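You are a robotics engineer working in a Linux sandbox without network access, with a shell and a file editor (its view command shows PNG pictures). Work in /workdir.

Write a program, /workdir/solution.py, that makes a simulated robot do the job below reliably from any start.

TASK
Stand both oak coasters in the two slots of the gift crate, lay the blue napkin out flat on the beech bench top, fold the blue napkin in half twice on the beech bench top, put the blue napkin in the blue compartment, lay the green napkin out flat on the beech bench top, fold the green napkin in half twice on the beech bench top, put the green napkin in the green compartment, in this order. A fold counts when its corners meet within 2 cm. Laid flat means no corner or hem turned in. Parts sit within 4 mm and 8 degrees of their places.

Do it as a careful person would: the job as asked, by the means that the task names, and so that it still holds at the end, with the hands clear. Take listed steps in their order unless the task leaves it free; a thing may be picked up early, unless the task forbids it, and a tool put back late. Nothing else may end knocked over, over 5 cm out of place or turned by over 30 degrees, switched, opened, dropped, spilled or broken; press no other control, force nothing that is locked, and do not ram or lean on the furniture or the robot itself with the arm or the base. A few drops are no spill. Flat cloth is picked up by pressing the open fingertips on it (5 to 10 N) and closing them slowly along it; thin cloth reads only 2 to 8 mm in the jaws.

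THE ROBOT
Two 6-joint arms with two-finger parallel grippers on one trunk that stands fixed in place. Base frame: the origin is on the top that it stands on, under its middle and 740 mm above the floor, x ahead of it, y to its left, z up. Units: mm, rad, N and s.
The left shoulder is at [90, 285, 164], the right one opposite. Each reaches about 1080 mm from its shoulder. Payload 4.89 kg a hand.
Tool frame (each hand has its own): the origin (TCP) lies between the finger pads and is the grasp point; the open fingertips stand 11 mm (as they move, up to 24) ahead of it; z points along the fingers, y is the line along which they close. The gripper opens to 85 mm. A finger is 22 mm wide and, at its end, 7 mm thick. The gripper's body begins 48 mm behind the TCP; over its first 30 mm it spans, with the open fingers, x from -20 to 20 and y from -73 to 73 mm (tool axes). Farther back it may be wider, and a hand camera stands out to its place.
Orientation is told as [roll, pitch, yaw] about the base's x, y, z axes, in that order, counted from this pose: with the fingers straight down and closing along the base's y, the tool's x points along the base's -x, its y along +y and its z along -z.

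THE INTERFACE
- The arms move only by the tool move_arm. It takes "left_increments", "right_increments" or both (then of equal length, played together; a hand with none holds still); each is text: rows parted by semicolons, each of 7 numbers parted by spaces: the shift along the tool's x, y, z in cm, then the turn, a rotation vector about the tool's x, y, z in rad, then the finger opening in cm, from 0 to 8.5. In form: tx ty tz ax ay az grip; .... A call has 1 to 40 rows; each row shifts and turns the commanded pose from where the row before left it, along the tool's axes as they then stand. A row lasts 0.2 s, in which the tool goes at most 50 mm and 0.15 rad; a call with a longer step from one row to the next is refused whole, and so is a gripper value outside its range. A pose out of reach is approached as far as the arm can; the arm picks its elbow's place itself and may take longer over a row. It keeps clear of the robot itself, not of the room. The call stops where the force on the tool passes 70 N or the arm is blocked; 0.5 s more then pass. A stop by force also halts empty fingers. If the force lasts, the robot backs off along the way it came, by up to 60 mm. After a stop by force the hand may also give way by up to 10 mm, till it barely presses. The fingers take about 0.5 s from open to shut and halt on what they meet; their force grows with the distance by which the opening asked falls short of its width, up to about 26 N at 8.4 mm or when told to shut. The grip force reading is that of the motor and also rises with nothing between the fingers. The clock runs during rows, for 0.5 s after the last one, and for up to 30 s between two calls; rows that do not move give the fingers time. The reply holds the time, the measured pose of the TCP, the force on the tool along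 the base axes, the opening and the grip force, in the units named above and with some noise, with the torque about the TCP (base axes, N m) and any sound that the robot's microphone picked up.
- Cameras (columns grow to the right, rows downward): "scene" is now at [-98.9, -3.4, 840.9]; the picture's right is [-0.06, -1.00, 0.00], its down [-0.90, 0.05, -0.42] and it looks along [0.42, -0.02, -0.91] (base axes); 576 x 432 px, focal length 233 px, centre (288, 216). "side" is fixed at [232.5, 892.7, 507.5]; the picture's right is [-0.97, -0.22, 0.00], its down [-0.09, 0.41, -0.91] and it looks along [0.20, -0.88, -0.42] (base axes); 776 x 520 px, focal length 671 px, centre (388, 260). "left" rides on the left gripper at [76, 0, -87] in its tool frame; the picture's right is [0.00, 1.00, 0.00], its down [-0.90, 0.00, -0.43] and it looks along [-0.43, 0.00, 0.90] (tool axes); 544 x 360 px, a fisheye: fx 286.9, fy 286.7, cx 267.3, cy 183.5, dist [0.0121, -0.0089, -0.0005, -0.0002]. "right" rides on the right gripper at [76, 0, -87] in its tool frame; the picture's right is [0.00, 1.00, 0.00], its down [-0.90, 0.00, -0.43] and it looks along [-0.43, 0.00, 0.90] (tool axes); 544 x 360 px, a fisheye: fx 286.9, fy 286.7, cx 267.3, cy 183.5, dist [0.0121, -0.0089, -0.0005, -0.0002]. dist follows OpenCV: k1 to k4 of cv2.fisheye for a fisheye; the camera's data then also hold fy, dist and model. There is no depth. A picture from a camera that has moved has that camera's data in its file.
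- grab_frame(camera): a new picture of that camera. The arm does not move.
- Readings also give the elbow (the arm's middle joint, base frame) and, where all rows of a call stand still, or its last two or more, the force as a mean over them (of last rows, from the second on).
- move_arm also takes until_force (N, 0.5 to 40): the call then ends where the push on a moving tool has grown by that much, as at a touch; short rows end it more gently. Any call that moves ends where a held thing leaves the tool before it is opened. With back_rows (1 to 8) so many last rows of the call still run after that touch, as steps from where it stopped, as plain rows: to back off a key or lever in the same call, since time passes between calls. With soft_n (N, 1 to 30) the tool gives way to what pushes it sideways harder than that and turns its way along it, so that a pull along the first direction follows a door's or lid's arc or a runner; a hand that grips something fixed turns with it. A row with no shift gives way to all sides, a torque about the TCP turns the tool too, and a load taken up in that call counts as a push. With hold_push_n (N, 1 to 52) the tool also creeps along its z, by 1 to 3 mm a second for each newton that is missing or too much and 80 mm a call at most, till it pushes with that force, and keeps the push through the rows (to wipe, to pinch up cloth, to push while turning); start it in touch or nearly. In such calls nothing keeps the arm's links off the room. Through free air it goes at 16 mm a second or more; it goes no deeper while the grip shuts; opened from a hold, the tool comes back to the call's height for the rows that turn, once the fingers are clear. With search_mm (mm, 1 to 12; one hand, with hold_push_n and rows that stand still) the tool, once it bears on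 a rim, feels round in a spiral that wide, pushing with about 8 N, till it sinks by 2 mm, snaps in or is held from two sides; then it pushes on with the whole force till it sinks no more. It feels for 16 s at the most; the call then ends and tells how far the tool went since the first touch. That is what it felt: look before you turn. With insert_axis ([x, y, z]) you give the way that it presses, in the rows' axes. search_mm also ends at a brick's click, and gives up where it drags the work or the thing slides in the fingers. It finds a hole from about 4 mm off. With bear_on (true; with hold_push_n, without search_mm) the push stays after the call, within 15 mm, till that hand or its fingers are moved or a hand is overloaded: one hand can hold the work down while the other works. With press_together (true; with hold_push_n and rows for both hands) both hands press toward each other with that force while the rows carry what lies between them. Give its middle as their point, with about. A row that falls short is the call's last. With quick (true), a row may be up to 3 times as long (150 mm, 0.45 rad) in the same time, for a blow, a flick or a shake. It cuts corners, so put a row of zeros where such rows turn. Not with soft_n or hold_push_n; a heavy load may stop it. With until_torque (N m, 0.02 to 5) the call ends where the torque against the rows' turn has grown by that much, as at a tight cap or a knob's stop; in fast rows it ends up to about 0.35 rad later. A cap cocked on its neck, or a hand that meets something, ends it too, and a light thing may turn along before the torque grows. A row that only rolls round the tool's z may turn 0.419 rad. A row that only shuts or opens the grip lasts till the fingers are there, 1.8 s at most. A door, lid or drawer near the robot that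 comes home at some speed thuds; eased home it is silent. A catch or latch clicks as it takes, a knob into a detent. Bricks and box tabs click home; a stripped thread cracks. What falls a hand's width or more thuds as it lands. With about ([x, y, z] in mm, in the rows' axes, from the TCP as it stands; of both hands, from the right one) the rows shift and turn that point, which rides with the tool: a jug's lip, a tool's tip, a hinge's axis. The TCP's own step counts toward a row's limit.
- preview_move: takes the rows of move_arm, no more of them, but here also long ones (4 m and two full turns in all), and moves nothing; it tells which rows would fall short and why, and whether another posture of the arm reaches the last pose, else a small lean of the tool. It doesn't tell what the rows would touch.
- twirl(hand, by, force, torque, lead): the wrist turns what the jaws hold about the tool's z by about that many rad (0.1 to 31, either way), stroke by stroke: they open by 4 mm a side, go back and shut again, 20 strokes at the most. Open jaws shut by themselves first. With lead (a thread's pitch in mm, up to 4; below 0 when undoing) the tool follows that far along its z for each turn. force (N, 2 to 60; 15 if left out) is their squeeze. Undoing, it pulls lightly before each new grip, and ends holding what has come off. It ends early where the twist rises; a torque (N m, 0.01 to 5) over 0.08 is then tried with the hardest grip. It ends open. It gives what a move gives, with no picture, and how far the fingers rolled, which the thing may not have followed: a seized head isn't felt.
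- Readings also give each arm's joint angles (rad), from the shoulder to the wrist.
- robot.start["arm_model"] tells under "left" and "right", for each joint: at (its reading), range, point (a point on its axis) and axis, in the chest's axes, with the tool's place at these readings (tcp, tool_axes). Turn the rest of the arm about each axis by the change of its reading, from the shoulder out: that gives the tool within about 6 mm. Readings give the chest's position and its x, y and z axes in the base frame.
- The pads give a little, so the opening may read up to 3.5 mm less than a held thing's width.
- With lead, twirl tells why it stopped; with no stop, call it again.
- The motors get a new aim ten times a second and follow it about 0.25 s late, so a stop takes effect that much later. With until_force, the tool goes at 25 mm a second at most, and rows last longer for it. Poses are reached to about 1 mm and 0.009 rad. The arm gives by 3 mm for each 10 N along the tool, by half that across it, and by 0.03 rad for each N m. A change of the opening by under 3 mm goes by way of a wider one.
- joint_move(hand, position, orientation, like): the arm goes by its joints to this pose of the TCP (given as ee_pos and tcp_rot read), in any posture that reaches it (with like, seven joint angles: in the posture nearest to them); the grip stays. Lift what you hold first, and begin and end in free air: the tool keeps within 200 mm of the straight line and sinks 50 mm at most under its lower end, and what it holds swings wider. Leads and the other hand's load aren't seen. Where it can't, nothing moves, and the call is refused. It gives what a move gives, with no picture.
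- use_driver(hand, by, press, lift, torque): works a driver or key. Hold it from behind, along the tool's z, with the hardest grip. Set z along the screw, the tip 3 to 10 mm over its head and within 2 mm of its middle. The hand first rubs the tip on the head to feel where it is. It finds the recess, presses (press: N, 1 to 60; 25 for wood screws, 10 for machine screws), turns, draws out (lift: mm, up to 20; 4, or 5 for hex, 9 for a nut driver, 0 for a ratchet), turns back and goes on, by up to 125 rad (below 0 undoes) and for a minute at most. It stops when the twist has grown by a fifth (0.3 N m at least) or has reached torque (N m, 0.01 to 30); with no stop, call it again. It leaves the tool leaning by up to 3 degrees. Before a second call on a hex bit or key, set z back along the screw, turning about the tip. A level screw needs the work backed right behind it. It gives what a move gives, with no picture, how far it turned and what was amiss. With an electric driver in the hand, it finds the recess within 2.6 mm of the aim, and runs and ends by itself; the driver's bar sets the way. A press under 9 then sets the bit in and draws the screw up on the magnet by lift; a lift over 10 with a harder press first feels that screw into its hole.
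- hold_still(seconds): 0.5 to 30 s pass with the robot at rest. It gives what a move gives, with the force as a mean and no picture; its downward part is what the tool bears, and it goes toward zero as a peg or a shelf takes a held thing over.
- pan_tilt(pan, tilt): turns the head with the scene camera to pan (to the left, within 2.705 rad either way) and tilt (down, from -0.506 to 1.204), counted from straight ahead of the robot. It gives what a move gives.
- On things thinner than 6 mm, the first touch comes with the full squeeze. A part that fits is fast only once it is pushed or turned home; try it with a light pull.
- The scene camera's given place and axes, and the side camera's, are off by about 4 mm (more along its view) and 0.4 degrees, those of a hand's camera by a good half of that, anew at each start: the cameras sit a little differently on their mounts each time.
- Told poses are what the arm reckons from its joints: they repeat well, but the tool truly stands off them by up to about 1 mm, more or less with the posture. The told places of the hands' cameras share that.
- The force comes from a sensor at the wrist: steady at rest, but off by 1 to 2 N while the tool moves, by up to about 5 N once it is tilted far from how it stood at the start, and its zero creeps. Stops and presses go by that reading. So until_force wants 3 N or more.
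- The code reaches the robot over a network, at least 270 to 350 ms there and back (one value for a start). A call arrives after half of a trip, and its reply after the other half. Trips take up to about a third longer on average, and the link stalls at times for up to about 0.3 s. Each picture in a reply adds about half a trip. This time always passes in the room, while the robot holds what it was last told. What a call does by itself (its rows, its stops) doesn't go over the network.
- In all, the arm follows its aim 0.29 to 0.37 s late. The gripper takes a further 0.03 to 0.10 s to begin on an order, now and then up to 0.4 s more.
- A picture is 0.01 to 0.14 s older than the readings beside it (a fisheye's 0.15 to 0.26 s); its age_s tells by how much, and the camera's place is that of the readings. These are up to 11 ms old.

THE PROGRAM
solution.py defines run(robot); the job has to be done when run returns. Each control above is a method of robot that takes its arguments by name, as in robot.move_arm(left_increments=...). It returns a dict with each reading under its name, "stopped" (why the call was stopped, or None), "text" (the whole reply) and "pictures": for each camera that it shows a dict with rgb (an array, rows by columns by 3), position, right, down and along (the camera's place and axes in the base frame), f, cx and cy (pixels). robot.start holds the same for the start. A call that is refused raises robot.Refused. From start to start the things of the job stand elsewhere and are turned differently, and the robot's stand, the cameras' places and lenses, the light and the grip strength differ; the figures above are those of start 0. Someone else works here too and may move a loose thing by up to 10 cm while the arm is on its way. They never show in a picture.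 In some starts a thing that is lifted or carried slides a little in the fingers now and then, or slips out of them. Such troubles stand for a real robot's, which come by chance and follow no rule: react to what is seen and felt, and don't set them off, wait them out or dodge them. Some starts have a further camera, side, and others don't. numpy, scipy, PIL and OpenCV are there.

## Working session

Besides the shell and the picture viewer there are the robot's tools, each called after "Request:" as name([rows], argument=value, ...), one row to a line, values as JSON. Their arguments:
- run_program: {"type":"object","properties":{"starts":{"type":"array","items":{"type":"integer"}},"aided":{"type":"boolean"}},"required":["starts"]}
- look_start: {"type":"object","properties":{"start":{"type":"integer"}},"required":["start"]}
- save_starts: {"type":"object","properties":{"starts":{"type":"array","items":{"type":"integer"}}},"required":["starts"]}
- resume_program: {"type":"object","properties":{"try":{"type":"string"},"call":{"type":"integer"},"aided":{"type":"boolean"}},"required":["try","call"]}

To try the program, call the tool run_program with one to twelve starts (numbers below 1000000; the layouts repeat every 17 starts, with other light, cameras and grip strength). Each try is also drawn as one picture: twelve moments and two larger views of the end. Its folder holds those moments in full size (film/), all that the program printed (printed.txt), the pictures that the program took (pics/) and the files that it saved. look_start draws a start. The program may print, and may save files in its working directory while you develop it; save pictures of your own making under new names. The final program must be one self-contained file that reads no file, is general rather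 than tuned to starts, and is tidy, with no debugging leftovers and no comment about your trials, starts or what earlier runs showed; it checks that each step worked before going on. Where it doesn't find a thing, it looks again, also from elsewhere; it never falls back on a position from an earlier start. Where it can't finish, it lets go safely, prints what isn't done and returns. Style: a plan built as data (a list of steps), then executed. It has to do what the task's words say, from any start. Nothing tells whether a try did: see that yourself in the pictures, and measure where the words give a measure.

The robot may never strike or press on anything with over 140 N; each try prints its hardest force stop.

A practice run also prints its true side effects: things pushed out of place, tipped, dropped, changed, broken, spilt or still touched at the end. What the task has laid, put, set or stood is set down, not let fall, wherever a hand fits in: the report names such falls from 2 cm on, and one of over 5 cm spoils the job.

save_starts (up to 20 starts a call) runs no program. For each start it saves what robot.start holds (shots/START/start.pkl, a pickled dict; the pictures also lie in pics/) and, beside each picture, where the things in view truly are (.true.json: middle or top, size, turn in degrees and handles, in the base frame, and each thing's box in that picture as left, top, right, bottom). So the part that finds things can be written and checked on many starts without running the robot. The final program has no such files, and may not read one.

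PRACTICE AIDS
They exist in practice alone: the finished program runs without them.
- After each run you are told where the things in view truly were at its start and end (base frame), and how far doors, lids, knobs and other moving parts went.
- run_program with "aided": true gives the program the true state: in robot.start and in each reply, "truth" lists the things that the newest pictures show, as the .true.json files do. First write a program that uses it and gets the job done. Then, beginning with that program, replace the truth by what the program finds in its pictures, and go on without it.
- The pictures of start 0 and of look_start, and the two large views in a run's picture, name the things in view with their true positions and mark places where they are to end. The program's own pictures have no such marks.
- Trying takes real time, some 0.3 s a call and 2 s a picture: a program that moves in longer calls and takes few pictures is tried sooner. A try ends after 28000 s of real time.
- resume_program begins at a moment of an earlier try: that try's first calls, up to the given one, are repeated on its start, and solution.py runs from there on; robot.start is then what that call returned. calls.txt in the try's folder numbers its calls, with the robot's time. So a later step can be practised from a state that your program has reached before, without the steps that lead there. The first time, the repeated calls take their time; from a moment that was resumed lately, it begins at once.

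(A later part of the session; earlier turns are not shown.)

```bash
cd /workdir; sed -n 195,262p src/napkin.py; cat src/sight.py
```

```text
        middle = mid_yaw(holder, places[holder])
        yaws[holder] = np.clip(swung, middle - 2.5, middle + 2.5)
        arms.route({hand: Pose(places[hand], turned(yaws[hand]), 0) for hand in HANDS}, step=35, turn=0.12)
        self.draw_taut(90)
        grips = self.grips_now(HANDS, -way)

        def at(gone, height):
            return {hand: fingers_at(grip, way * gone, height, 0) for hand, grip in grips.items()}

        arms.route(at(0, 225), step=35)
        arms.move(at(12, 200), at(65, 180), at(210, 35), at(235, 8), step=18)
        self.release(HANDS, way)
        return way

    def lay_by_hem(self, grips):
        """Lifts the napkin by the hem that is pinched and drags it on to the bench, along the crate."""
        arms = self.arms
        near, far = grips.values()
        middle, half = (near.point + far.point) / 2, length(far.point - near.point) / 2 - 4
        way = np.array([0.0, np.sign(cross(near.inward, heading(near.yaw)))])
        goal = np.array([WORK_SPOT[0] - 3, -160 * way[1]])

        def swung(part, z):
            frame = Place(middle + (goal - middle) * part ** np.array([0.6, 2.0]), near.yaw * (1 - part))
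            return {hand: Pose([*frame.at([x, 0]), z], turned(frame.yaw), 0) for hand, x in zip(grips, (-half, half))}

        arms.route(swung(0, 250), step=35)
        arms.move(*[swung(part, 265) for part in ramp(max(abs(near.yaw) / 0.13, length(goal - middle) / 25, 7))])
        self.draw_taut(30)
        taut = self.grips_now(HANDS, -way)

        def at(gone, height):
            return {hand: fingers_at(grip, way * gone, height, 0) for hand, grip in taut.items()}

        arms.move(at(0, 223), at(30, 203), at(110, 173), at(280, 40), at(298, 30), at(288, 4), step=16)
        say(arms, "down", COLOUR[0])  #dev
        self.unpinch(self.grips_now(HANDS, -way), slide=1.0)
        return way

    def drape(self, grips, path, level, lean):
        """Lays what hangs from the grips down along a path of (way gone, height, share of the lean); lets go."""
        def at(gone, height, share=1.0, gap=0.0):
            return {hand: fingers_at(grip, grip.inward * gone, level + height, gap, grip.inward * lean * share)
                    for hand, grip in grips.items()}

        self.arms.route(at(*path[0]), step=20)
        say(self.arms, "lifted", COLOUR[0], grips)  #dev
        self.arms.move(*[at(*point) for point in path[1:]], at(0, 4.5), step=12)
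        say(self.arms, "down", COLOUR[0], grips)  #dev
        self.arms.holding.clear()
        self.arms.move(at(1, 4, gap=12), at(3, 4, gap=24), at(3 + 40 * lean, 30, gap=28), step=8)
        self.arms.route(at(3 + 55 * lean, 125, 0, 40))

    def halve(self, grips, end):
        """Lifts the line that halves the napkin and lays both halves down together, with that line at end."""
        self.arms.route({hand: fingers_at(grip, 0, 135, 0) for hand, grip in grips.items()}, step=20)
        ends = {hand: grip._replace(point=grip.point + grip.inward * ((end - grip.point) @ grip.inward))
                for hand, grip in grips.items()}
        self.drape(ends, [(-205, 140, 0), (-195, 114, 0), (-110, 88, 0.33), (-30, 25, 1)], 0.0, 0.5)

    def turn_over(self, starts, ends, depth):
        """Carries the pinched end of a napkin over to its other end, lets go and pushes the pleat over."""
        def at(part, height, lean=0.0, gap=0.0, beyond=0.0):
            blend = {hand: Grip(*[a + (b - a) * part for a, b in zip(starts[hand], ends[hand])]) for hand in starts}
            return {hand: fingers_at(grip, grip.inward * beyond, height + VAR["ridge"] * (hand == "right") * part, gap, grip.inward * lean)
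                    for hand, grip in blend.items()}

        lean, hover = VAR["lean2"], VAR["hover"]
from geo import *  #src
# ---------------------------------------------------------------- seeing cloth

def log_colours(view):
    """Brightness, redness and blueness as logarithms, counted from those of the bench."""
    r, g, b = cv2.split(np.log(cv2.GaussianBlur(view.rgb.astype(np.float32), (0, 0), 0.6) + 4))
    colours = np.dstack([g, r - g, b - g])
    wood = colours[(r - b > 0.35) & (r - b < 1.0) & (r - g > 0.1) & (r - g < 0.36) & (g > np.percentile(g, 40))]
    return colours - np.median(wood if len(wood) > 500 else colours.reshape(-1, 3), axis=0)


def colour_mask(view, colour, zoom=1):
    """Where a picture, enlarged by zoom, shows blue or green."""
    smooth = cv2.GaussianBlur(view.rgb.astype(np.float32), (0, 0), 0.7)
    r, g, b = cv2.split(cv2.resize(smooth, None, fx=zoom, fy=zoom, interpolation=cv2.INTER_LINEAR))
    if colour == "blue":
        mask = (b > 1.1 * r + 4) & (b > 1.03 * g + 2)
    else:
        mask = (g > r + 2) & (g > 1.12 * b + 3)
    return cv2.morphologyEx(mask.astype(np.uint8), cv2.MORPH_OPEN, np.ones((3, 3), np.uint8))


def contours_of(mask):
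    contours, _ = cv2.findContours(mask, cv2.RETR_EXTERNAL, cv2.CHAIN_APPROX_NONE)
    return [contour for contour in contours if len(contour) > 40]


# A convex corner of an outline; doubt is near 0 for a crisp right angle.
Corner = namedtuple("Corner", "index tip inward doubt")


class Outline:
    """The edge of a cloth on the bench, counter-clockwise in steps of 2 mm."""

    def __init__(self, points):
        if cross(points, np.roll(points, -1, 0)).sum() < 0:
            points = points[::-1]
        for _ in range(2):
            points = (np.roll(points, 1, 0) + points + np.roll(points, -1, 0)) / 3
        ring = np.vstack([points, points[:1]])
        way = np.r_[0, np.cumsum(np.linalg.norm(np.diff(ring, axis=0), axis=1))]
        marks = np.arange(0, way[-1], 2.0)
        self.points = np.stack([np.interp(marks, way, ring[:, k]) for k in range(2)], 1)
        self.polygon = self.points.astype(np.float32)
        moments = cv2.moments(self.polygon)
        self.area = moments["m00"]
        self.middle = np.array([moments["m10"], moments["m01"]]) / max(self.area, 1e-9)

    def stretch(self, first, last):
        count = len(self.points)
        return self.points[(first + np.arange((last - first) % count + 1)) % count]

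    def depth(self, point):
        """How far a point lies inside (negative: outside)."""
        return cv2.pointPolygonTest(self.polygon, (float(point[0]), float(point[1])), True)

    def box(self):
        """The corners, counter-clockwise, of the smallest rectangle round it."""
        corners = cv2.boxPoints(cv2.minAreaRect(self.polygon)).astype(float)
        return corners if cross(corners[1] - corners[0], corners[2] - corners[1]) > 0 else corners[::-1]

    def quad(self):
        """The corners, counter-clockwise, where lines through its four sides meet."""
        corners = self.box()
        for _ in range(2):
            lines = []
            for a, b in sides(corners):
                along, off = (self.points - a) @ (b - a) / length(b - a) ** 2, cross(unit(b - a), self.points - a)
                side = (along > 0.14) & (along < 0.86) & (off < 35)
                if side.sum() < 8:
                    return self.box()
                lines.append(fit_line(self.points[side])[:2])
            corners = np.array([meeting(*lines[k - 1], *lines[k]) for k in range(4)])
        return corners

    def dents(self, corners):
        """For each side of a quad, how far the cloth falls short of it at the worst, its corners included."""
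        return np.array([max(-self.depth(point) for point in np.linspace(a, b, 15)) for a, b in sides(corners)])

    def corners(self):
        p = self.points
        back, on = np.roll(p, 9, 0) - p, np.roll(p, -9, 0) - p
        angles = np.arctan2(cross(on, back), (on * back).sum(1)) % (2 * np.pi)
        sharpest = angles <= ndimage.minimum_filter1d(angles, 17, mode="wrap")
        found = []
        for i in np.nonzero(sharpest & (angles < np.radians(145)))[0]:
            a, u, rough_a = fit_line(self.stretch(i - 16, i - 3)[::-1])
            b, v, rough_b = fit_line(self.stretch(i + 3, i + 16))
            if abs(cross(u, v)) > 0.2:
                meet = meeting(a, u, b, v)
                blunt = np.linalg.norm(self.stretch(i - 4, i + 4) - meet, axis=1).min()
                skew = abs(np.degrees(np.arccos(u @ v)) - 88)
                doubt = skew / 12 + (max(blunt - 2, 0) + 2 * (rough_a + rough_b)) / 2.5
                found.append(Corner(i, meet if blunt < 6 else p[i], unit(u + v), doubt))
        return found

    def hems(self):
        """Stretches from corner to corner that may be a whole hem, each with the doubt that it is one."""
        corners, found = self.corners(), []
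        for a in corners:
            for b in corners:
                span = length(b.tip - a.tip)
                if SIDE - 55 < span < SIDE + 13:
                    bow = np.abs(cross(unit(b.tip - a.tip), self.stretch(a.index, b.index) - a.tip)).max()
                    better, worse = sorted([a.doubt, b.doubt])
                    found.append((better + min(worse, 6) / 2 + bow / 8 + max(SIDE - 5 - span, 0) / 15, a.tip, b.tip))
        return found


def patches(view, mask, colour, z):
    """Outlines of the parts of a colour mask, at twice the picture's size, that lie at height z; teal is not blue."""
    blueness, found = log_colours(view)[..., 2], []
    for contour in contours_of(mask):
        filled = cv2.drawContours(np.zeros_like(mask), [contour], 0, 1, -1)[::2, ::2] > 0
        points = view.on_level((contour[:, 0] - 0.5) / 2, z)
        if filled.any() and np.abs(points).max() < 1200 and (colour != "blue" or np.median(blueness[filled]) > 0.41):
            found.append(Outline(points))
    return [outline for outline in found if outline.area > 2500]


def silhouette(view, backdrop, colour):
    """Where a hanging napkin may be: its colour, or, as grazing light bleaches it, a change from the backdrop."""
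    rows, columns = np.indices(view.rgb.shape[:2])
    source = backdrop.project(view.pos + 1500 * view.rays(np.stack([columns, rows], -1))).astype(np.float32)
    before = cv2.remap(backdrop.rgb, source, None, cv2.INTER_LINEAR, borderMode=cv2.BORDER_REPLICATE)
    before, now = (np.log(cv2.GaussianBlur(rgb.astype(np.float32), (0, 0), 0.7) + 12) for rgb in (before, view.rgb))
    coloured = colour_mask(view, colour) > 0
    now -= np.median((now - before)[~coloured & (before.max(-1) < np.log(250))], axis=0)
    near = np.ones((3, 3), np.uint8)
    change = np.maximum(cv2.erode(before, near) - now, now - cv2.dilate(before, near)).max(-1)
    changed = (change > 0.16) & (ndimage.distance_transform_edt(~coloured) < 45)
    mask = cv2.morphologyEx((changed | coloured).astype(np.uint8), cv2.MORPH_CLOSE, np.ones((5, 7), np.uint8))
    return cv2.dilate(mask, np.ones((3, 9), np.uint8))


def carve(shots):
    """The points that all silhouettes allow, counted from the hold and in axes that turn with the holding hand."""
    span = np.arange(-135.0, 136.0, 3.0)
    cells = grid(span, span, -np.arange(90.0, 360.0, 3.0))
    points = cells.reshape(-1, 3)
    left = np.arange(len(points))
    for view, mask, hold, yaw in shots:
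        pixels = np.round(view.project(hold + points[left] @ spin(yaw).T)).astype(int)
        pixels = np.clip(pixels, 0, np.array(mask.shape[::-1]) - 1)
        left = left[mask[pixels[:, 1], pixels[:, 0]] > 0]
    solid = np.zeros(len(points), bool)
    solid[left] = True
    labels, count = ndimage.label(solid.reshape(cells.shape[:3]), np.ones((3, 3, 3)))
    return points[labels.ravel() == 1 + np.bincount(labels.ravel())[1:].argmax()] if count else points[:0]


# ---------------------------------------------------------------- seeing the crate and the coasters

def mirrored(*boxes):
    """Boxes (x, y, length, width, weight) together with their mirror images in both axes."""
    return [(sx * x, sy * y, *rest) for x, y, *rest in boxes for sx in (1, -1) for sy in (1, -1)]


FLOOR_PATTERN = [box for colour, own in (("green", np.array([1, 0])), ("blue", np.array([0, 1]))) for box in (
    (0, COMPARTMENT_Y[colour], 150, 150, own / 150 ** 2), (0, COMPARTMENT_Y[colour], 220, 216, -own / 220 ** 2 / 2))]
BLOCK_PATTERN = mirrored((65.5, SLOT_Y, 37, 11.7, 1 / 1200), (65.5, SLOT_Y, 47, 21.7, -1 / 2830),
                         (87, 110, 6, 160, -1 / 4800), (87, 110, 14, 160, 1 / 11200))
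EDGE_PATTERN = [(-2.5, 0, 86, 10, 1.6 / 860), (-2.5, 0, 98, 22, -0.6 / 860)]  # its far chamfer is out of sight


def draw_pattern(boxes, half, cell):
    """The sum of weighted boxes as an array that is centred on the origin."""
    marks = [np.arange(-n, n + 1) * cell for n in np.ceil(half / cell)]
    pattern = 0.0
    for x, y, long, wide, weight in boxes:
        cover = [np.clip((size / 2 - np.abs(m - mid)) / cell + 0.5, 0, 1)
                 for m, mid, size in zip(marks, (x, y), (long, wide))]
        pattern = pattern + np.outer(*cover)[..., None] * np.atleast_1d(weight) * cell ** 2
    return pattern.astype(np.float32)


def peak(values, index):
    """The place of a maximum between samples."""
    if not 0 < index < len(values) - 1:
        return float(index)
    before, top, after = values[index - 1:index + 2]
    return index + 0.5 * (before - after) / min(before - 2 * top + after, -1e-9)


def match(view, image, boxes, z, guess, reach, turns, cell):
    """The place near a guess at which a pattern of boxes at height z fits an image best."""
    half = np.max([(abs(x) + long / 2, abs(y) + wide / 2) for x, y, long, wide, _ in boxes], axis=0)
    pattern = draw_pattern(boxes, half, cell)
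    steps = np.ceil(np.broadcast_to(reach, 2) / cell)
    points = grid(*[np.arange(-n, n + 1) * cell for n in np.ceil(half / cell) + steps])
    found = []
    for turn in turns:
        frame = Place(guess.middle, guess.yaw + turn)
        scores = cv2.matchTemplate(view.sample(image, frame.at(points), z), pattern, cv2.TM_CCORR)
        i, j = np.unravel_index(scores.argmax(), scores.shape)
        shift = (np.array([peak(scores[:, j], i), peak(scores[i], j)]) - steps) * cell
        found.append(Place(frame.at(shift), frame.yaw, float(scores[i, j])))
    scores = np.array([place.score for place in found])
    best = found[scores.argmax()]
    turn = np.interp(peak(scores, scores.argmax()), range(len(turns)), turns)
    return Place(best.middle, guess.yaw + turn, best.score)


def spot_crate(view, guess, reach, turns):
    """The crate's rough place, by the colours of its two compartments."""
    floors = np.dstack([colour_mask(view, colour) for colour in ("green", "blue")]).astype(np.float32)
    return match(view, floors, FLOOR_PATTERN, (RIM_TOP + FLOOR_TOP) / 2, guess, reach, turns, 5.0)


def measure_crate(view, guess):
    """The crate's exact place, by the pale blocks at the ends of its slots and by its dark rim."""
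    brightness = np.clip(log_colours(view)[..., 0], -0.9, 0.0)
    rough = match(view, brightness, BLOCK_PATTERN, RIM_TOP, guess, (25, 11), degrees_within(9, 1.5), 1.5)
    return match(view, brightness, BLOCK_PATTERN, RIM_TOP, rough, 3, degrees_within(1.2, 0.4), 0.5)


def find_edge(view, likeness, guess, reach, turns):
    """The top edge of an upright coaster, given how much each pixel looks like it."""
    rough = match(view, likeness, EDGE_PATTERN, COASTER_TOP, guess, reach, turns, 2.5)
    return match(view, likeness, EDGE_PATTERN, COASTER_TOP, rough, 6, degrees_within(6, 1.5), 0.8)
```

```bash
cd /workdir; cat src/bench.py src/plan.py src/dev.py src/devrun.py exp/common.py exp/e42.py tools/build.py
```

```text
from motion import *  #src
from sight import *  #src
# ---------------------------------------------------------------- the bench

FLOOR_POINTS = grid(*[np.arange(-COMPARTMENT, COMPARTMENT + 1, 1.5)] * 2)


def hang_pose(holder, yaw=0.0):
    """Where a hand holds a napkin up for the other one."""
    return Pose([345.0, 160.0 * OUTWARD[holder], 540.0], turned(yaw), 0)


def lookout(taker):
    """From where a hand looks at the napkin that the other one holds up."""
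    yaw = halfway(taker).yaw(taker)
    return Pose([*(hang_pose(OTHER[taker]).pos[:2] - 175 * heading(yaw)), 315], turned(yaw, -1.15), OPEN)


class Bench:
    """What the cameras have told of the bench and the crate."""

    def __init__(self, arms):
        self.arms = arms
        self.camera_error = np.zeros(3)  # of the left hand's camera, in its tool's axes
        self.camera_checked = False
        self.crate = self.crate_view = None
        self.obstacles = []  # low things that the fingers keep off, each a place and half its size
        self.bare_floors = {}
        self.backdrops = {}

    def look(self, camera):
        view = View(self.arms.robot.grab_frame(camera=camera)["pictures"][camera])  #final
        view = snap(self.arms, camera)  #dev
        if camera == "left":
            view.pos -= self.arms.aim["left"].axes @ self.camera_error
        return view

    def search_crate(self):
        """The crate's rough place, as the head's camera sees it."""
        for pan in (None, 0.0, 0.5, -0.5):
            if pan is not None:
                self.arms.route({hand: parked(hand).but(grip=self.arms.aim[hand].grip) for hand in HANDS})
                self.arms.robot.pan_tilt(pan=pan, tilt=1.15)
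            crate = spot_crate(self.look("scene"), Place([400, 0], 0), 400, degrees_within(180, 6))
            log("spot", crate.middle, crate.yaw, crate.score)  #dev
            if crate.score > 1.0:
                return crate
        raise Trouble("the crate is not to be seen")

    def look_at_crate(self, turn=0.0):
        """Finds the crate's exact place from above, with the left hand."""
        self.crate = self.crate or self.search_crate()
        for _ in range(4):
            guess, yaw = self.crate, self.crate.yaw + turn
            above = Pose([*(guess.middle + 15 * heading(yaw)), 200], turned(yaw), self.arms.aim["left"].grip)
            aside = parked("right").but(by=[0, min(guess.middle[1], 0), 0])
            self.arms.route({"left": above, "right": aside})
            self.crate_view = self.look("left")
            rough = spot_crate(self.crate_view, guess, 130, degrees_within(30, 5))
            self.crate = measure_crate(self.crate_view, rough) if rough.score > 0.9 else self.search_crate()
            log("crate", self.crate.middle, "%.1f deg, scores %.2f %.2f" % (np.degrees(self.crate.yaw), rough.score, self.crate.score), "true", truth(self.arms, "plywood gift crate"))  #dev
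            if rough.score > 0.9 and length(self.crate.middle - guess.middle) < 20:
                return self.crate
        raise Trouble("the crate could not be measured")

    def check_camera(self):
        """Finds how far the left hand's camera is off: its error turns with the hand, the crate does not."""
        from_behind, from_before = self.look_at_crate(-np.pi), self.look_at_crate()
        error = (from_before.middle - from_behind.middle) / 2
        log("camera error", error)  #dev
        if length(error) < 12:
            self.camera_error = self.arms.aim["left"].axes.T @ np.r_[error, 0]
            self.camera_checked = True

    def note_backgrounds(self):
        """Takes the pictures against which a napkin shows up later: in its compartment and hanging in the air."""
        self.look_at_crate()
        self.bare_floors = {colour: self.floor_brightness(colour) for colour in COMPARTMENT_Y}
        for taker in HANDS:
            self.arms.route({OTHER[taker]: hang_pose(OTHER[taker]).but(grip=OPEN), taker: halfway(taker)},
                            {taker: lookout(taker)})
            self.backdrops[taker] = self.look(taker)
            self.arms.route({taker: halfway(taker)})
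        self.arms.route({hand: parked(hand) for hand in HANDS})

    def crate_colour(self, xs, ys):
        """The colour of a part of the crate's top in the last look at it."""
        colours = self.crate_view.sample(log_colours(self.crate_view), self.crate.at(grid(xs, ys)), RIM_TOP)
        return np.median(colours, axis=(0, 1))

    def compartment(self, colour):
        return Place(self.crate.at([0, COMPARTMENT_Y[colour]]), self.crate.yaw)

    def floor_brightness(self, colour):
        points = self.compartment(colour).at(FLOOR_POINTS)
        return self.crate_view.sample(log_colours(self.crate_view)[..., 0], points, FLOOR_TOP + 4)

    def contents(self, colour):
        """The outline of what lies in a compartment, by the change from its bare floor; None if nothing does."""
        change = cv2.GaussianBlur(self.floor_brightness(colour) - self.bare_floors[colour], (0, 0), 1.0)
        np.save("change_%s_%d" % (colour, NS[0]), change)  #dev
        mask = cv2.morphologyEx((np.abs(change) > 0.08).astype(np.uint8), cv2.MORPH_OPEN, np.ones((7, 7), np.uint8))
        found = [Outline(self.compartment(colour).at(FLOOR_POINTS[contour[:, 0, 1], contour[:, 0, 0]]))
                 for contour in contours_of(mask)]
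        return max((outline for outline in found if outline.area > 2500), key=lambda o: o.area, default=None)

    def has_room(self, hand, point, yaw, opening):
        """Whether an upright hand reaches down to a point, clear of the crate's walls and of the coasters."""
        frame = Place(point, yaw)
        fingers = frame.at(grid([-13, 13], np.linspace(-1, 1, 5) * (opening / 2 + 9)))
        body = frame.at([(-100, 0), (-76, -25), (-76, 25), (-50, 0), *grid([-20, 20], [-73, -36, 0, 36, 73]).reshape(-1, 2)])
        within = any(np.abs(self.compartment(colour).local(fingers)).max() < COMPARTMENT - 5 for colour in COMPARTMENT_Y)
        return (length(point - ARM_BASE[hand]) > 262 and 85 < point[0] < 660 and length(point) > 108
                and OUTWARD[hand] * point[1] > -25 - 0.8 * point[0] and abs(yaw - mid_yaw(hand, point)) < 2.9
                and (within or self.crate.clearance(fingers, CRATE) > 4)
                and self.crate.clearance(body, (52, 30)) > 0
                and all(place.clearance(fingers, half) > 0 for place, half in self.obstacles))
from coasters import *  #src
from napkin import *  #src
# ---------------------------------------------------------------- the plan

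# act is repeated until done tells so, at most tries times. Should ready no longer hold, the plan goes back by so many steps.
Step = namedtuple("Step", "text act done tries ready back", defaults=[lambda: True, 0])


def make_plan(bench, coasters, moves):
    plan = [Step("find the crate", bench.check_camera, lambda: bench.camera_checked, 3)]
    for name, slot in (("right", -SLOT_Y), ("left", SLOT_Y)):
        plan.append(Step(f"stand a coaster in the {name} slot",
                         partial(coasters.stand, slot), partial(coasters.stands_in, slot), 5))
    plan.append(Step("look the bench over", bench.note_backgrounds, lambda: len(bench.backdrops) == len(HANDS), 3))
    for colour in ("blue", "green"):
        napkin, name = Napkin(moves, colour), f"the {colour} napkin"
        plan += [Step(f"lay {name} out flat", napkin.open_up, napkin.is_flat, 30),
                 Step(f"fold {name} in half", napkin.fold_once, napkin.is_halved, 8, napkin.is_flat, 1),
                 Step(f"fold {name} in half again", napkin.fold_again, napkin.is_quartered, 10, napkin.is_halved, 2),
                 Step(f"put {name} in its compartment", napkin.stow, napkin.is_stowed, 6, napkin.is_quartered, 3)]
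    return plan


def let_go(arms, coasters, moves):
    """Sets down whatever is still held and takes both hands aside."""
    for _ in range(3):
        try:
            coasters.put_back()
            moves.set_down()
            return arms.park()
        except (Trouble, arms.robot.Refused) as trouble:
            print("While letting go:", trouble)
            log("LETGO", trouble)  #dev


def run(robot):
    arms = Arms(robot)
    bench = Bench(arms)
    coasters, moves = Coasters(bench), ClothMoves(bench)
    plan = make_plan(bench, coasters, moves)
    index, tries_left = 0, [step.tries for step in plan]
    index = dev_start(arms, bench, plan)  #dev
    while index < len(plan):
        step = plan[index]
        if arms.reply["t"] > VAR["limit"]: break  #dev
        try:
            if step.done():
                log("DONE", step.text, "t", arms.reply["t"], "call", CALLS[0])  #dev
                index += 1
            elif tries_left[index] <= 0:
                break
            elif not step.ready():
                log("BACK from", step.text, "call", CALLS[0])  #dev
                index -= step.back
            else:
                log("ACT", step.text, "t", arms.reply["t"], "call", CALLS[0])  #dev
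                step.act()
                tries_left[index] -= 1
        except (Trouble, robot.Refused) as trouble:
            print(f"Trouble at '{step.text}': {trouble}")  #final
            log("TROUBLE", step.text, trouble)  #dev
            let_go(arms, coasters, moves)
            tries_left[index] -= 1
            if tries_left[index] < 0:
                break
    let_go(arms, coasters, moves)
    print("Not done: " + "; ".join(step.text for step in plan[index:]) if index < len(plan) else "All done.")
    log("END", index, "t", arms.reply["t"])  #dev
# ---- development helpers (not part of the final program)
import os, time, json, inspect, traceback
from PIL import Image
np.set_printoptions(precision=1, suppress=True, linewidth=250)
NS, CALLS, COLOUR, VAR = [0], [0], ["blue napkin"], {}
def log(*a):
    with open("log.txt", "a") as f: print(*a, file=f)
def things(reply, name): return [t for t in reply.get("truth") or [] if t["name"] == name]
def truth(arms, name):
    return [(np.array(t["own_corners"]).astype(int).tolist(), t["lies_open"], t["top_z"]) if "own_corners" in t else (t["centre"], t.get("yaw"), t.get("tilt")) for t in things(LAST[0] or arms.reply, name)]
LAST = [None]
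def say(arms, tag, name, hands=("left", "right")):
    r = arms.reply
    s = " ".join("%s %s o%.1f f%s" % (h[0].upper(), np.round(r[h + "_ee_pos"]).astype(int).tolist(), r[h + "_opening"], np.round(r[h + "_wrist_force"]).astype(int).tolist()) for h in hands)
    log(tag, "t", r["t"], s, "TRUE", str(truth(arms, name)).replace(" ", ""))
def snap(arms, cam):
    q = arms.robot.grab_frame(camera=cam)
    NS[0] += 1
    os.makedirs("snaps", exist_ok=True)
    base = "snaps/%03d_%s_%s" % (NS[0], inspect.stack()[2].function.replace("_", ""), cam)
    p = q["pictures"][cam]
    Image.fromarray(p["rgb"]).save(base + ".png")
    d = {k: (v.tolist() if hasattr(v, "tolist") else v) for k, v in p.items() if k != "rgb"}
    d["truth"] = q.get("truth"); d["t"] = arms.reply["t"]; d["call"] = CALLS[0]; d["colour"] = COLOUR[0]
    json.dump(d, open(base + ".json", "w"))
    return View(p)
def start_no(): return int(os.getcwd().split("start")[-1].split("_")[0])
class Counting:
    def __init__(self, robot): self._r = robot
    def __getattr__(self, k):
        f = getattr(self._r, k)
        if k not in ("move_arm", "grab_frame", "pan_tilt", "hold_still"): return f
        def g(**kw):
            CALLS[0] += 1
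            LAST[0] = f(**kw)
            return LAST[0]
        return g
def shot(arms, tag, cams=("left", "right")):
    for cam in cams:
        q = arms.robot.grab_frame(camera=cam); NS[0] += 1
        base = "snaps/%03d_%s_%s" % (NS[0], tag.replace(" ", ""), cam); p = q["pictures"][cam]
        os.makedirs("snaps", exist_ok=True); Image.fromarray(p["rgb"]).save(base + ".png")
        d = {k: (v.tolist() if hasattr(v, "tolist") else v) for k, v in p.items() if k != "rgb"}
        d["truth"] = q.get("truth"); d["t"] = arms.reply["t"]; d["call"] = CALLS[0]; d["colour"] = COLOUR[0]
        json.dump(d, open(base + ".json", "w"))
ORDER = [[0, 1, 2, 3]]
def tell(arms, tag, cams=()):
    if VAR.get("shots"): shot(arms, tag, cams)
    t = things(LAST[0] or {}, COLOUR[0])
    c = np.array(t[0]["own_corners"], float)[ORDER[0]] if t else np.zeros((4, 3))
    log("T", tag, str(c.round().astype(int).tolist()).replace(" ", ""), "gap %.0f" % max(length(p - q) for p in c for q in c), "open %.1f %.1f" % (arms.opening("left"), arms.opening("right")))
def dev_start(arms, bench, plan): return 0
plain_run = run
def run(robot):
    st = start_no()
    VAR.update(limit=1100, press2=9.0, end=35.0, pin=[8.0, 14.0][st % 2],
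               tips=[[(0, 30, 0.0), (0.7, 40, np.pi / 2)], [(0, 40, np.pi / 2), (0.7, 30, 0.0)], [(0, 16, np.pi / 2), (0.7, 22, 0.0)]][st % 3])
    log(VAR)
    try: plain_run(Counting(robot))
    except Exception: log("CRASH", traceback.format_exc()[-900:]); print("crash")
def run_no(): return int(os.getcwd().split("/")[-1].split("_")[0])
def true_open(arms):
    t = truth(arms, COLOUR[0]); return t[0][1] if t else 0
def setup(robot, resumed=False):
    arms = Arms(robot); bench = Bench(arms); moves = ClothMoves(bench); coasters = Coasters(bench)
    nap = Napkin(moves, "blue")
    if resumed:
        LAST[0] = robot.start
        c = things(robot.start, "plywood gift crate")[0]
        bench.crate = Place(c["centre"][:2], 0.0); nap.handled = True
    def act(text, f, look=True):
        log("ACT", text, "napkin t", arms.reply["t"], "call", CALLS[0])
        try: f()
        except (Trouble, robot.Refused) as e:
            log("TROUBLE", e); let_go(arms, coasters, moves)
        nap.outline = None
        if look: nap.seen()
    return arms, bench, moves, nap, act
def true_corners(arms):
    return np.array(things(LAST[0], COLOUR[0])[0]["own_corners"], float)
def peek(arms, holder, tag):
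    other = OTHER[holder]; s = OUTWARD[other]; p = arms.aim[holder].fingertips()
    arms.route({other: Pose([p[0] + 70, p[1] + 170 * s, 200], turned(-1.9 * s, -0.6), OPEN)})
    shot(arms, tag, [other])
    arms.route({other: parked(other)})
def gap_now(arms):
    t = things(LAST[0], COLOUR[0])
    if not t: return -1
    c = np.array(t[0]["own_corners"], float); return max(length(p - q) for p in c for q in c)
BASE = dict(shots=True, inset=16, hem_tip=0, side=20, splay=(0.12, 0.22), open2=36.0, flap=7.0, press2=6.0, ridge=2.0, lean2=0.3, hover=11.0, land=12.0, beyond=4.0, sweep=74.0,
            open3=60.0, press3=8.0, across=1, spot=[0, 0])
def order_corners(arms):
    c = true_corners(arms); m = c.mean(0)
    ORDER[0] = sorted(range(4), key=lambda i: (c[i, 0] > m[0], c[i, 1] > m[1]))
def variant(st, colour="blue"):
    k = st % 12; g = int(colour == "green"); VAR.update(BASE)
    VAR.update([dict(inset=26), dict(hem_tip=40)][k % 2])
    VAR.update([dict(), dict(open2=32.0, flap=8.0), dict(open2=36.0, flap=19.0, sweep=85.0), dict(open2=40.0, flap=5.0, hover=0.0)][(k + 2 * g) % 4])
    VAR.update([dict(), dict(across=0), dict(open3=40.0, spot=[12, 12]), dict(open3=80.0), dict(across=0, open3=44.0, spot=[12, 12]), dict(spot=[8, 22])][(k // 2 + 3 * g) % 6])
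def run(robot):
    st = start_no(); robot = Counting(robot)
    arms = Arms(robot); bench = Bench(arms); moves = ClothMoves(bench); coasters = Coasters(bench)
    def act(nap, text, f, look=True):
        log("ACT", text, "napkin t", arms.reply["t"], "call", CALLS[0]); ok = True
        try: f()
        except (Trouble, robot.Refused) as e:
            log("TROUBLE", e); let_go(arms, coasters, moves); ok = False
        nap.outline = None
        if look: nap.seen()
        return ok
    try:
        variant(st); bench.check_camera(); bench.note_backgrounds()
        for colour in ("blue", "green"):
            variant(st, colour)
            log("VAR", colour, {k: v for k, v in VAR.items() if v != BASE[k]})
            nap = Napkin(moves, colour); nap.seen(); t0 = arms.reply["t"]
            while arms.reply["t"] < t0 + 150:
                act(nap, "lay", nap.open_up)
                if nap.is_flat(): log("DONE napkin"); break
            if true_open(arms) < 0.85: break
            order_corners(arms); tell(arms, "flat")
            act(nap, "fold", nap.fold_once); tell(arms, "halved")
            if not 0.42 < true_open(arms) < 0.58: break
            if act(nap, "fold again", nap.fold_again):
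                tell(arms, "turned")
                act(nap, "iron", nap.iron); tell(arms, "quartered")
            if not 0.18 < true_open(arms) < 0.36: break
            ok = act(nap, "put", nap.stow, False); nap.is_stowed(); tell(arms, "stowed")
            if not ok: break
    except Exception: log("CRASH", traceback.format_exc()[-900:]); print("crash")
import sys,re
# build.py [final] [devrun file]: concatenates src into solution.py
final='final' in sys.argv
extra=[a for a in sys.argv[1:] if a.endswith('.py')]
def source(p): return open('/workdir/exp/common.py').read()+open(extra[0]).read() if p=='devrun' and extra else open('/workdir/src/%s.py'%p).read()
parts=['geo']+([] if final else ['dev'])+['motion','sight','bench','coasters','napkin','plan']
out=[]
for p in parts+([] if final else ['devrun']):
    lines=[]
    for l in source(p).rstrip('\n').split('\n'):
        if l.endswith('#src') or l.endswith('#dev' if final else '#final'): continue
        lines.append(re.sub(r'\s+#final$','',l))
    out.append('\n'.join(lines))
open('/workdir/solution.py','w').write('\n\n\n'.join(out)+'\n')
compile(open('/workdir/solution.py').read(),'solution.py','exec')
print('built',sum(o.count('\n')+3 for o in out),'lines')
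```

```bash
cd /workdir; cat tools/cases.py tools/dry3.py tools/miderr.py tools/rel.py tools/flat.py
```

```text
S.tell=lambda *a,**k:None
for colour in ("blue","green"):
    nap=S.Napkin(moves,colour)
    def do(name,o,f):
        look(); t=F.r['t']; nap.outline=o; print('--',colour,name); f(); print('   %.0f s'%(F.r['t']-t))
    if colour=="blue":
        for y in (60,-60):
            for c in rect([228,y],[248,248]).quad(): do('stroke %s'%c.round(),None,lambda: print(nap.stroke_corner(c,S.unit(np.array([228,y])-c),19)))
        do('f2',rect([228,0],[250,123],0.1),nap.fold_again)
        do('iron',None,nap.iron)
    do('stow',rect([290,0],[120,125],0.05),nap.stow)
import sys,os,re
# dry3.py [crate y]: runs each napkin action on a fake robot with made-up outlines; tells rows that are out of reach
src=open('/workdir/tools/dry2.py').read()
cy=float(sys.argv[1]) if len(sys.argv)>1 else 25.0
sys.argv=['x','8','018_start8']
exec(src[:src.index("F=Fake()")])
F=Fake(); S.shot=lambda *a,**k:None
S.variant(int(os.environ.get("K",0)))
exec(os.environ.get('V',''))
arms=S.Arms(F); bench=S.Bench(arms); moves=S.ClothMoves(bench); bench.crate=S.Place([475,cy],0)
def rect(mid,size,yaw=0):
    c=S.Place(mid,yaw).at(np.array([[1,1],[-1,1],[-1,-1],[1,-1]])*np.array(size)/2)
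    return S.Outline(np.vstack([np.linspace(a,b,100)[:-1] for a,b in S.sides(c)]))
look=lambda: arms.route({"left":S.Pose([272,0,300],S.turned(0,0.15),85),"right":S.parked("right")})
exec(open(os.environ.get('CASES','/workdir/tools/cases.py')).read())
import sys,glob,json,re,numpy as np
from PIL import Image
sys.path.insert(0,'/workdir/src')
from sight import *
rows=[]
for d in sorted(sum([glob.glob('/workdir/runs/'+g) for g in sys.argv[1].split(',')],[])):
    log=open(d+'/log.txt').read(); m=re.search(r"camera error \[(.*?)\]",log)
    if not m: continue
    e=np.array([float(x) for x in m[1].split()]); errs=[]
    for f in sorted(glob.glob(d+'/snaps/*_lookat_left.png')):
        j=json.load(open(f[:-3]+'json')); t=[t for t in j.get('truth') or [] if t['name']==j['colour']]
        if not t or t[0]['lies_open']<0.95: continue
        c=np.array(t[0]['own_corners'],float)
        if c[:,2].max()>9: continue
        j['rgb']=np.array(Image.open(f).convert('RGB')); v=View(j); v.pos-=np.r_[e,0]; col=j['colour'].split()[0]
        os_=patches(v,colour_mask(v,col,2),col,3.0); o=max(os_,key=lambda o:o.depth(c[:,:2].mean(0)))
        if o.area>1.05*SIDE**2: continue
        q=o.quad(); c=c[sorted(range(4),key=lambda k:(c[k,0]>c[:,0].mean(),c[k,1]>c[:,1].mean()))][:,:2]
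        qq=np.array([q[np.linalg.norm(q-p,axis=1).argmin()] for p in c])
        mid=c.mean(0); tips=np.array([o.points[((o.points-mid)@unit(p-mid)).argmax()] for p in qq])
        f2=lambda a:[(a[:2]-c[:2]).mean(0),(a[2:]-c[2:]).mean(0)]
        errs.append(np.r_[np.ravel(f2(qq)),np.ravel(f2(tips)),((tips-c)*np.sign(c-mid)).mean()]); rows.append(errs[-1])
    if errs: print(d[-11:-8],d[-2:],'cam',e,'n',len(errs),np.mean(errs,0).round(1))
rows=np.array(rows); print('mean',rows.mean(0).round(1),'sd',rows.std(0).round(1))
import sys,re,glob,numpy as np
# rel.py run tag,tag,...: corners NB,NT,FT relative to FB, for each napkin
tags=sys.argv[2].split(',')
for d in sorted(glob.glob('/workdir/runs/%s_*'%sys.argv[1]),key=lambda d:int(d.split('start')[1])):
    line=''
    for l in open(d+'/log.txt'):
        if l.startswith('VAR'):
            if '|' in line: print(line)
            line=d.split('start')[1]+l[4]+' '+(re.sub(r"[{}' ]|\.0|'inset': \d+|'hem_tip': \d+",'',l[l.index('{'):].strip()) if len(sys.argv)>3 else '')
        m=re.match(r'T ([a-z ]+) (\[\[.*\]\]) gap (\d+) open (\S+) (\S+)',l)
        if l.startswith('TROUBLE') and '|' in line: line+=' !'+l[8:30].strip()
        if m and m[1] in tags:
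            c=np.array(eval(m[2])); f=lambda v:','.join(str(int(x)) for x in v)
            if m[1] in('halved','gripped','raised'): line+=' |%s N %s F %s'%(m[1][:4],f(c[1]-c[0]),f(c[3]-c[2]))+(' o%s/%s'%(m[4],m[5]) if m[1]!='halved' else '')
            else: line+=' |%s %s %s %s g%s'%(m[1][:4],f(c[0]-c[2]),f(c[1]-c[2]),f(c[3]-c[2]),m[3])
    if '|' in line: print(line)
import sys,re,glob,numpy as np
# flat.py run: the rounds of laying out, a line a napkin
for d in sorted(glob.glob('/workdir/runs/%s_*'%sys.argv[1]),key=lambda d:int(d.split('start')[1])):
    line='';on=False
    for l in open(d+'/log.txt'):
        if l.startswith('VAR'):
            if line: print(line)
            line=d.split('start')[1]+l[4]; on=True
        if l.startswith('T flat'): on=False
        if not on: continue
        if l.startswith('seen'):
            m=re.search(r'dents \[(.*?)\].*TRUE (.*)',l); t=eval(m[2])
            if t: line+=' o%d d%d z%d'%(t[0][1]*100,max(float(x) for x in m[1].split()),max(c[2] for c in t[0][0]))
        elif l.startswith('tip'): line+=' SHAKE'
        elif l.startswith('hems [('): line+=' HEM'
        elif l.startswith(('SMOOTH','STROKE','DONE')): line+=' '+l[:6].strip()
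        elif l.startswith('TROUBLE'): line+=' !'+l[8:28].strip()
    print(line)
```

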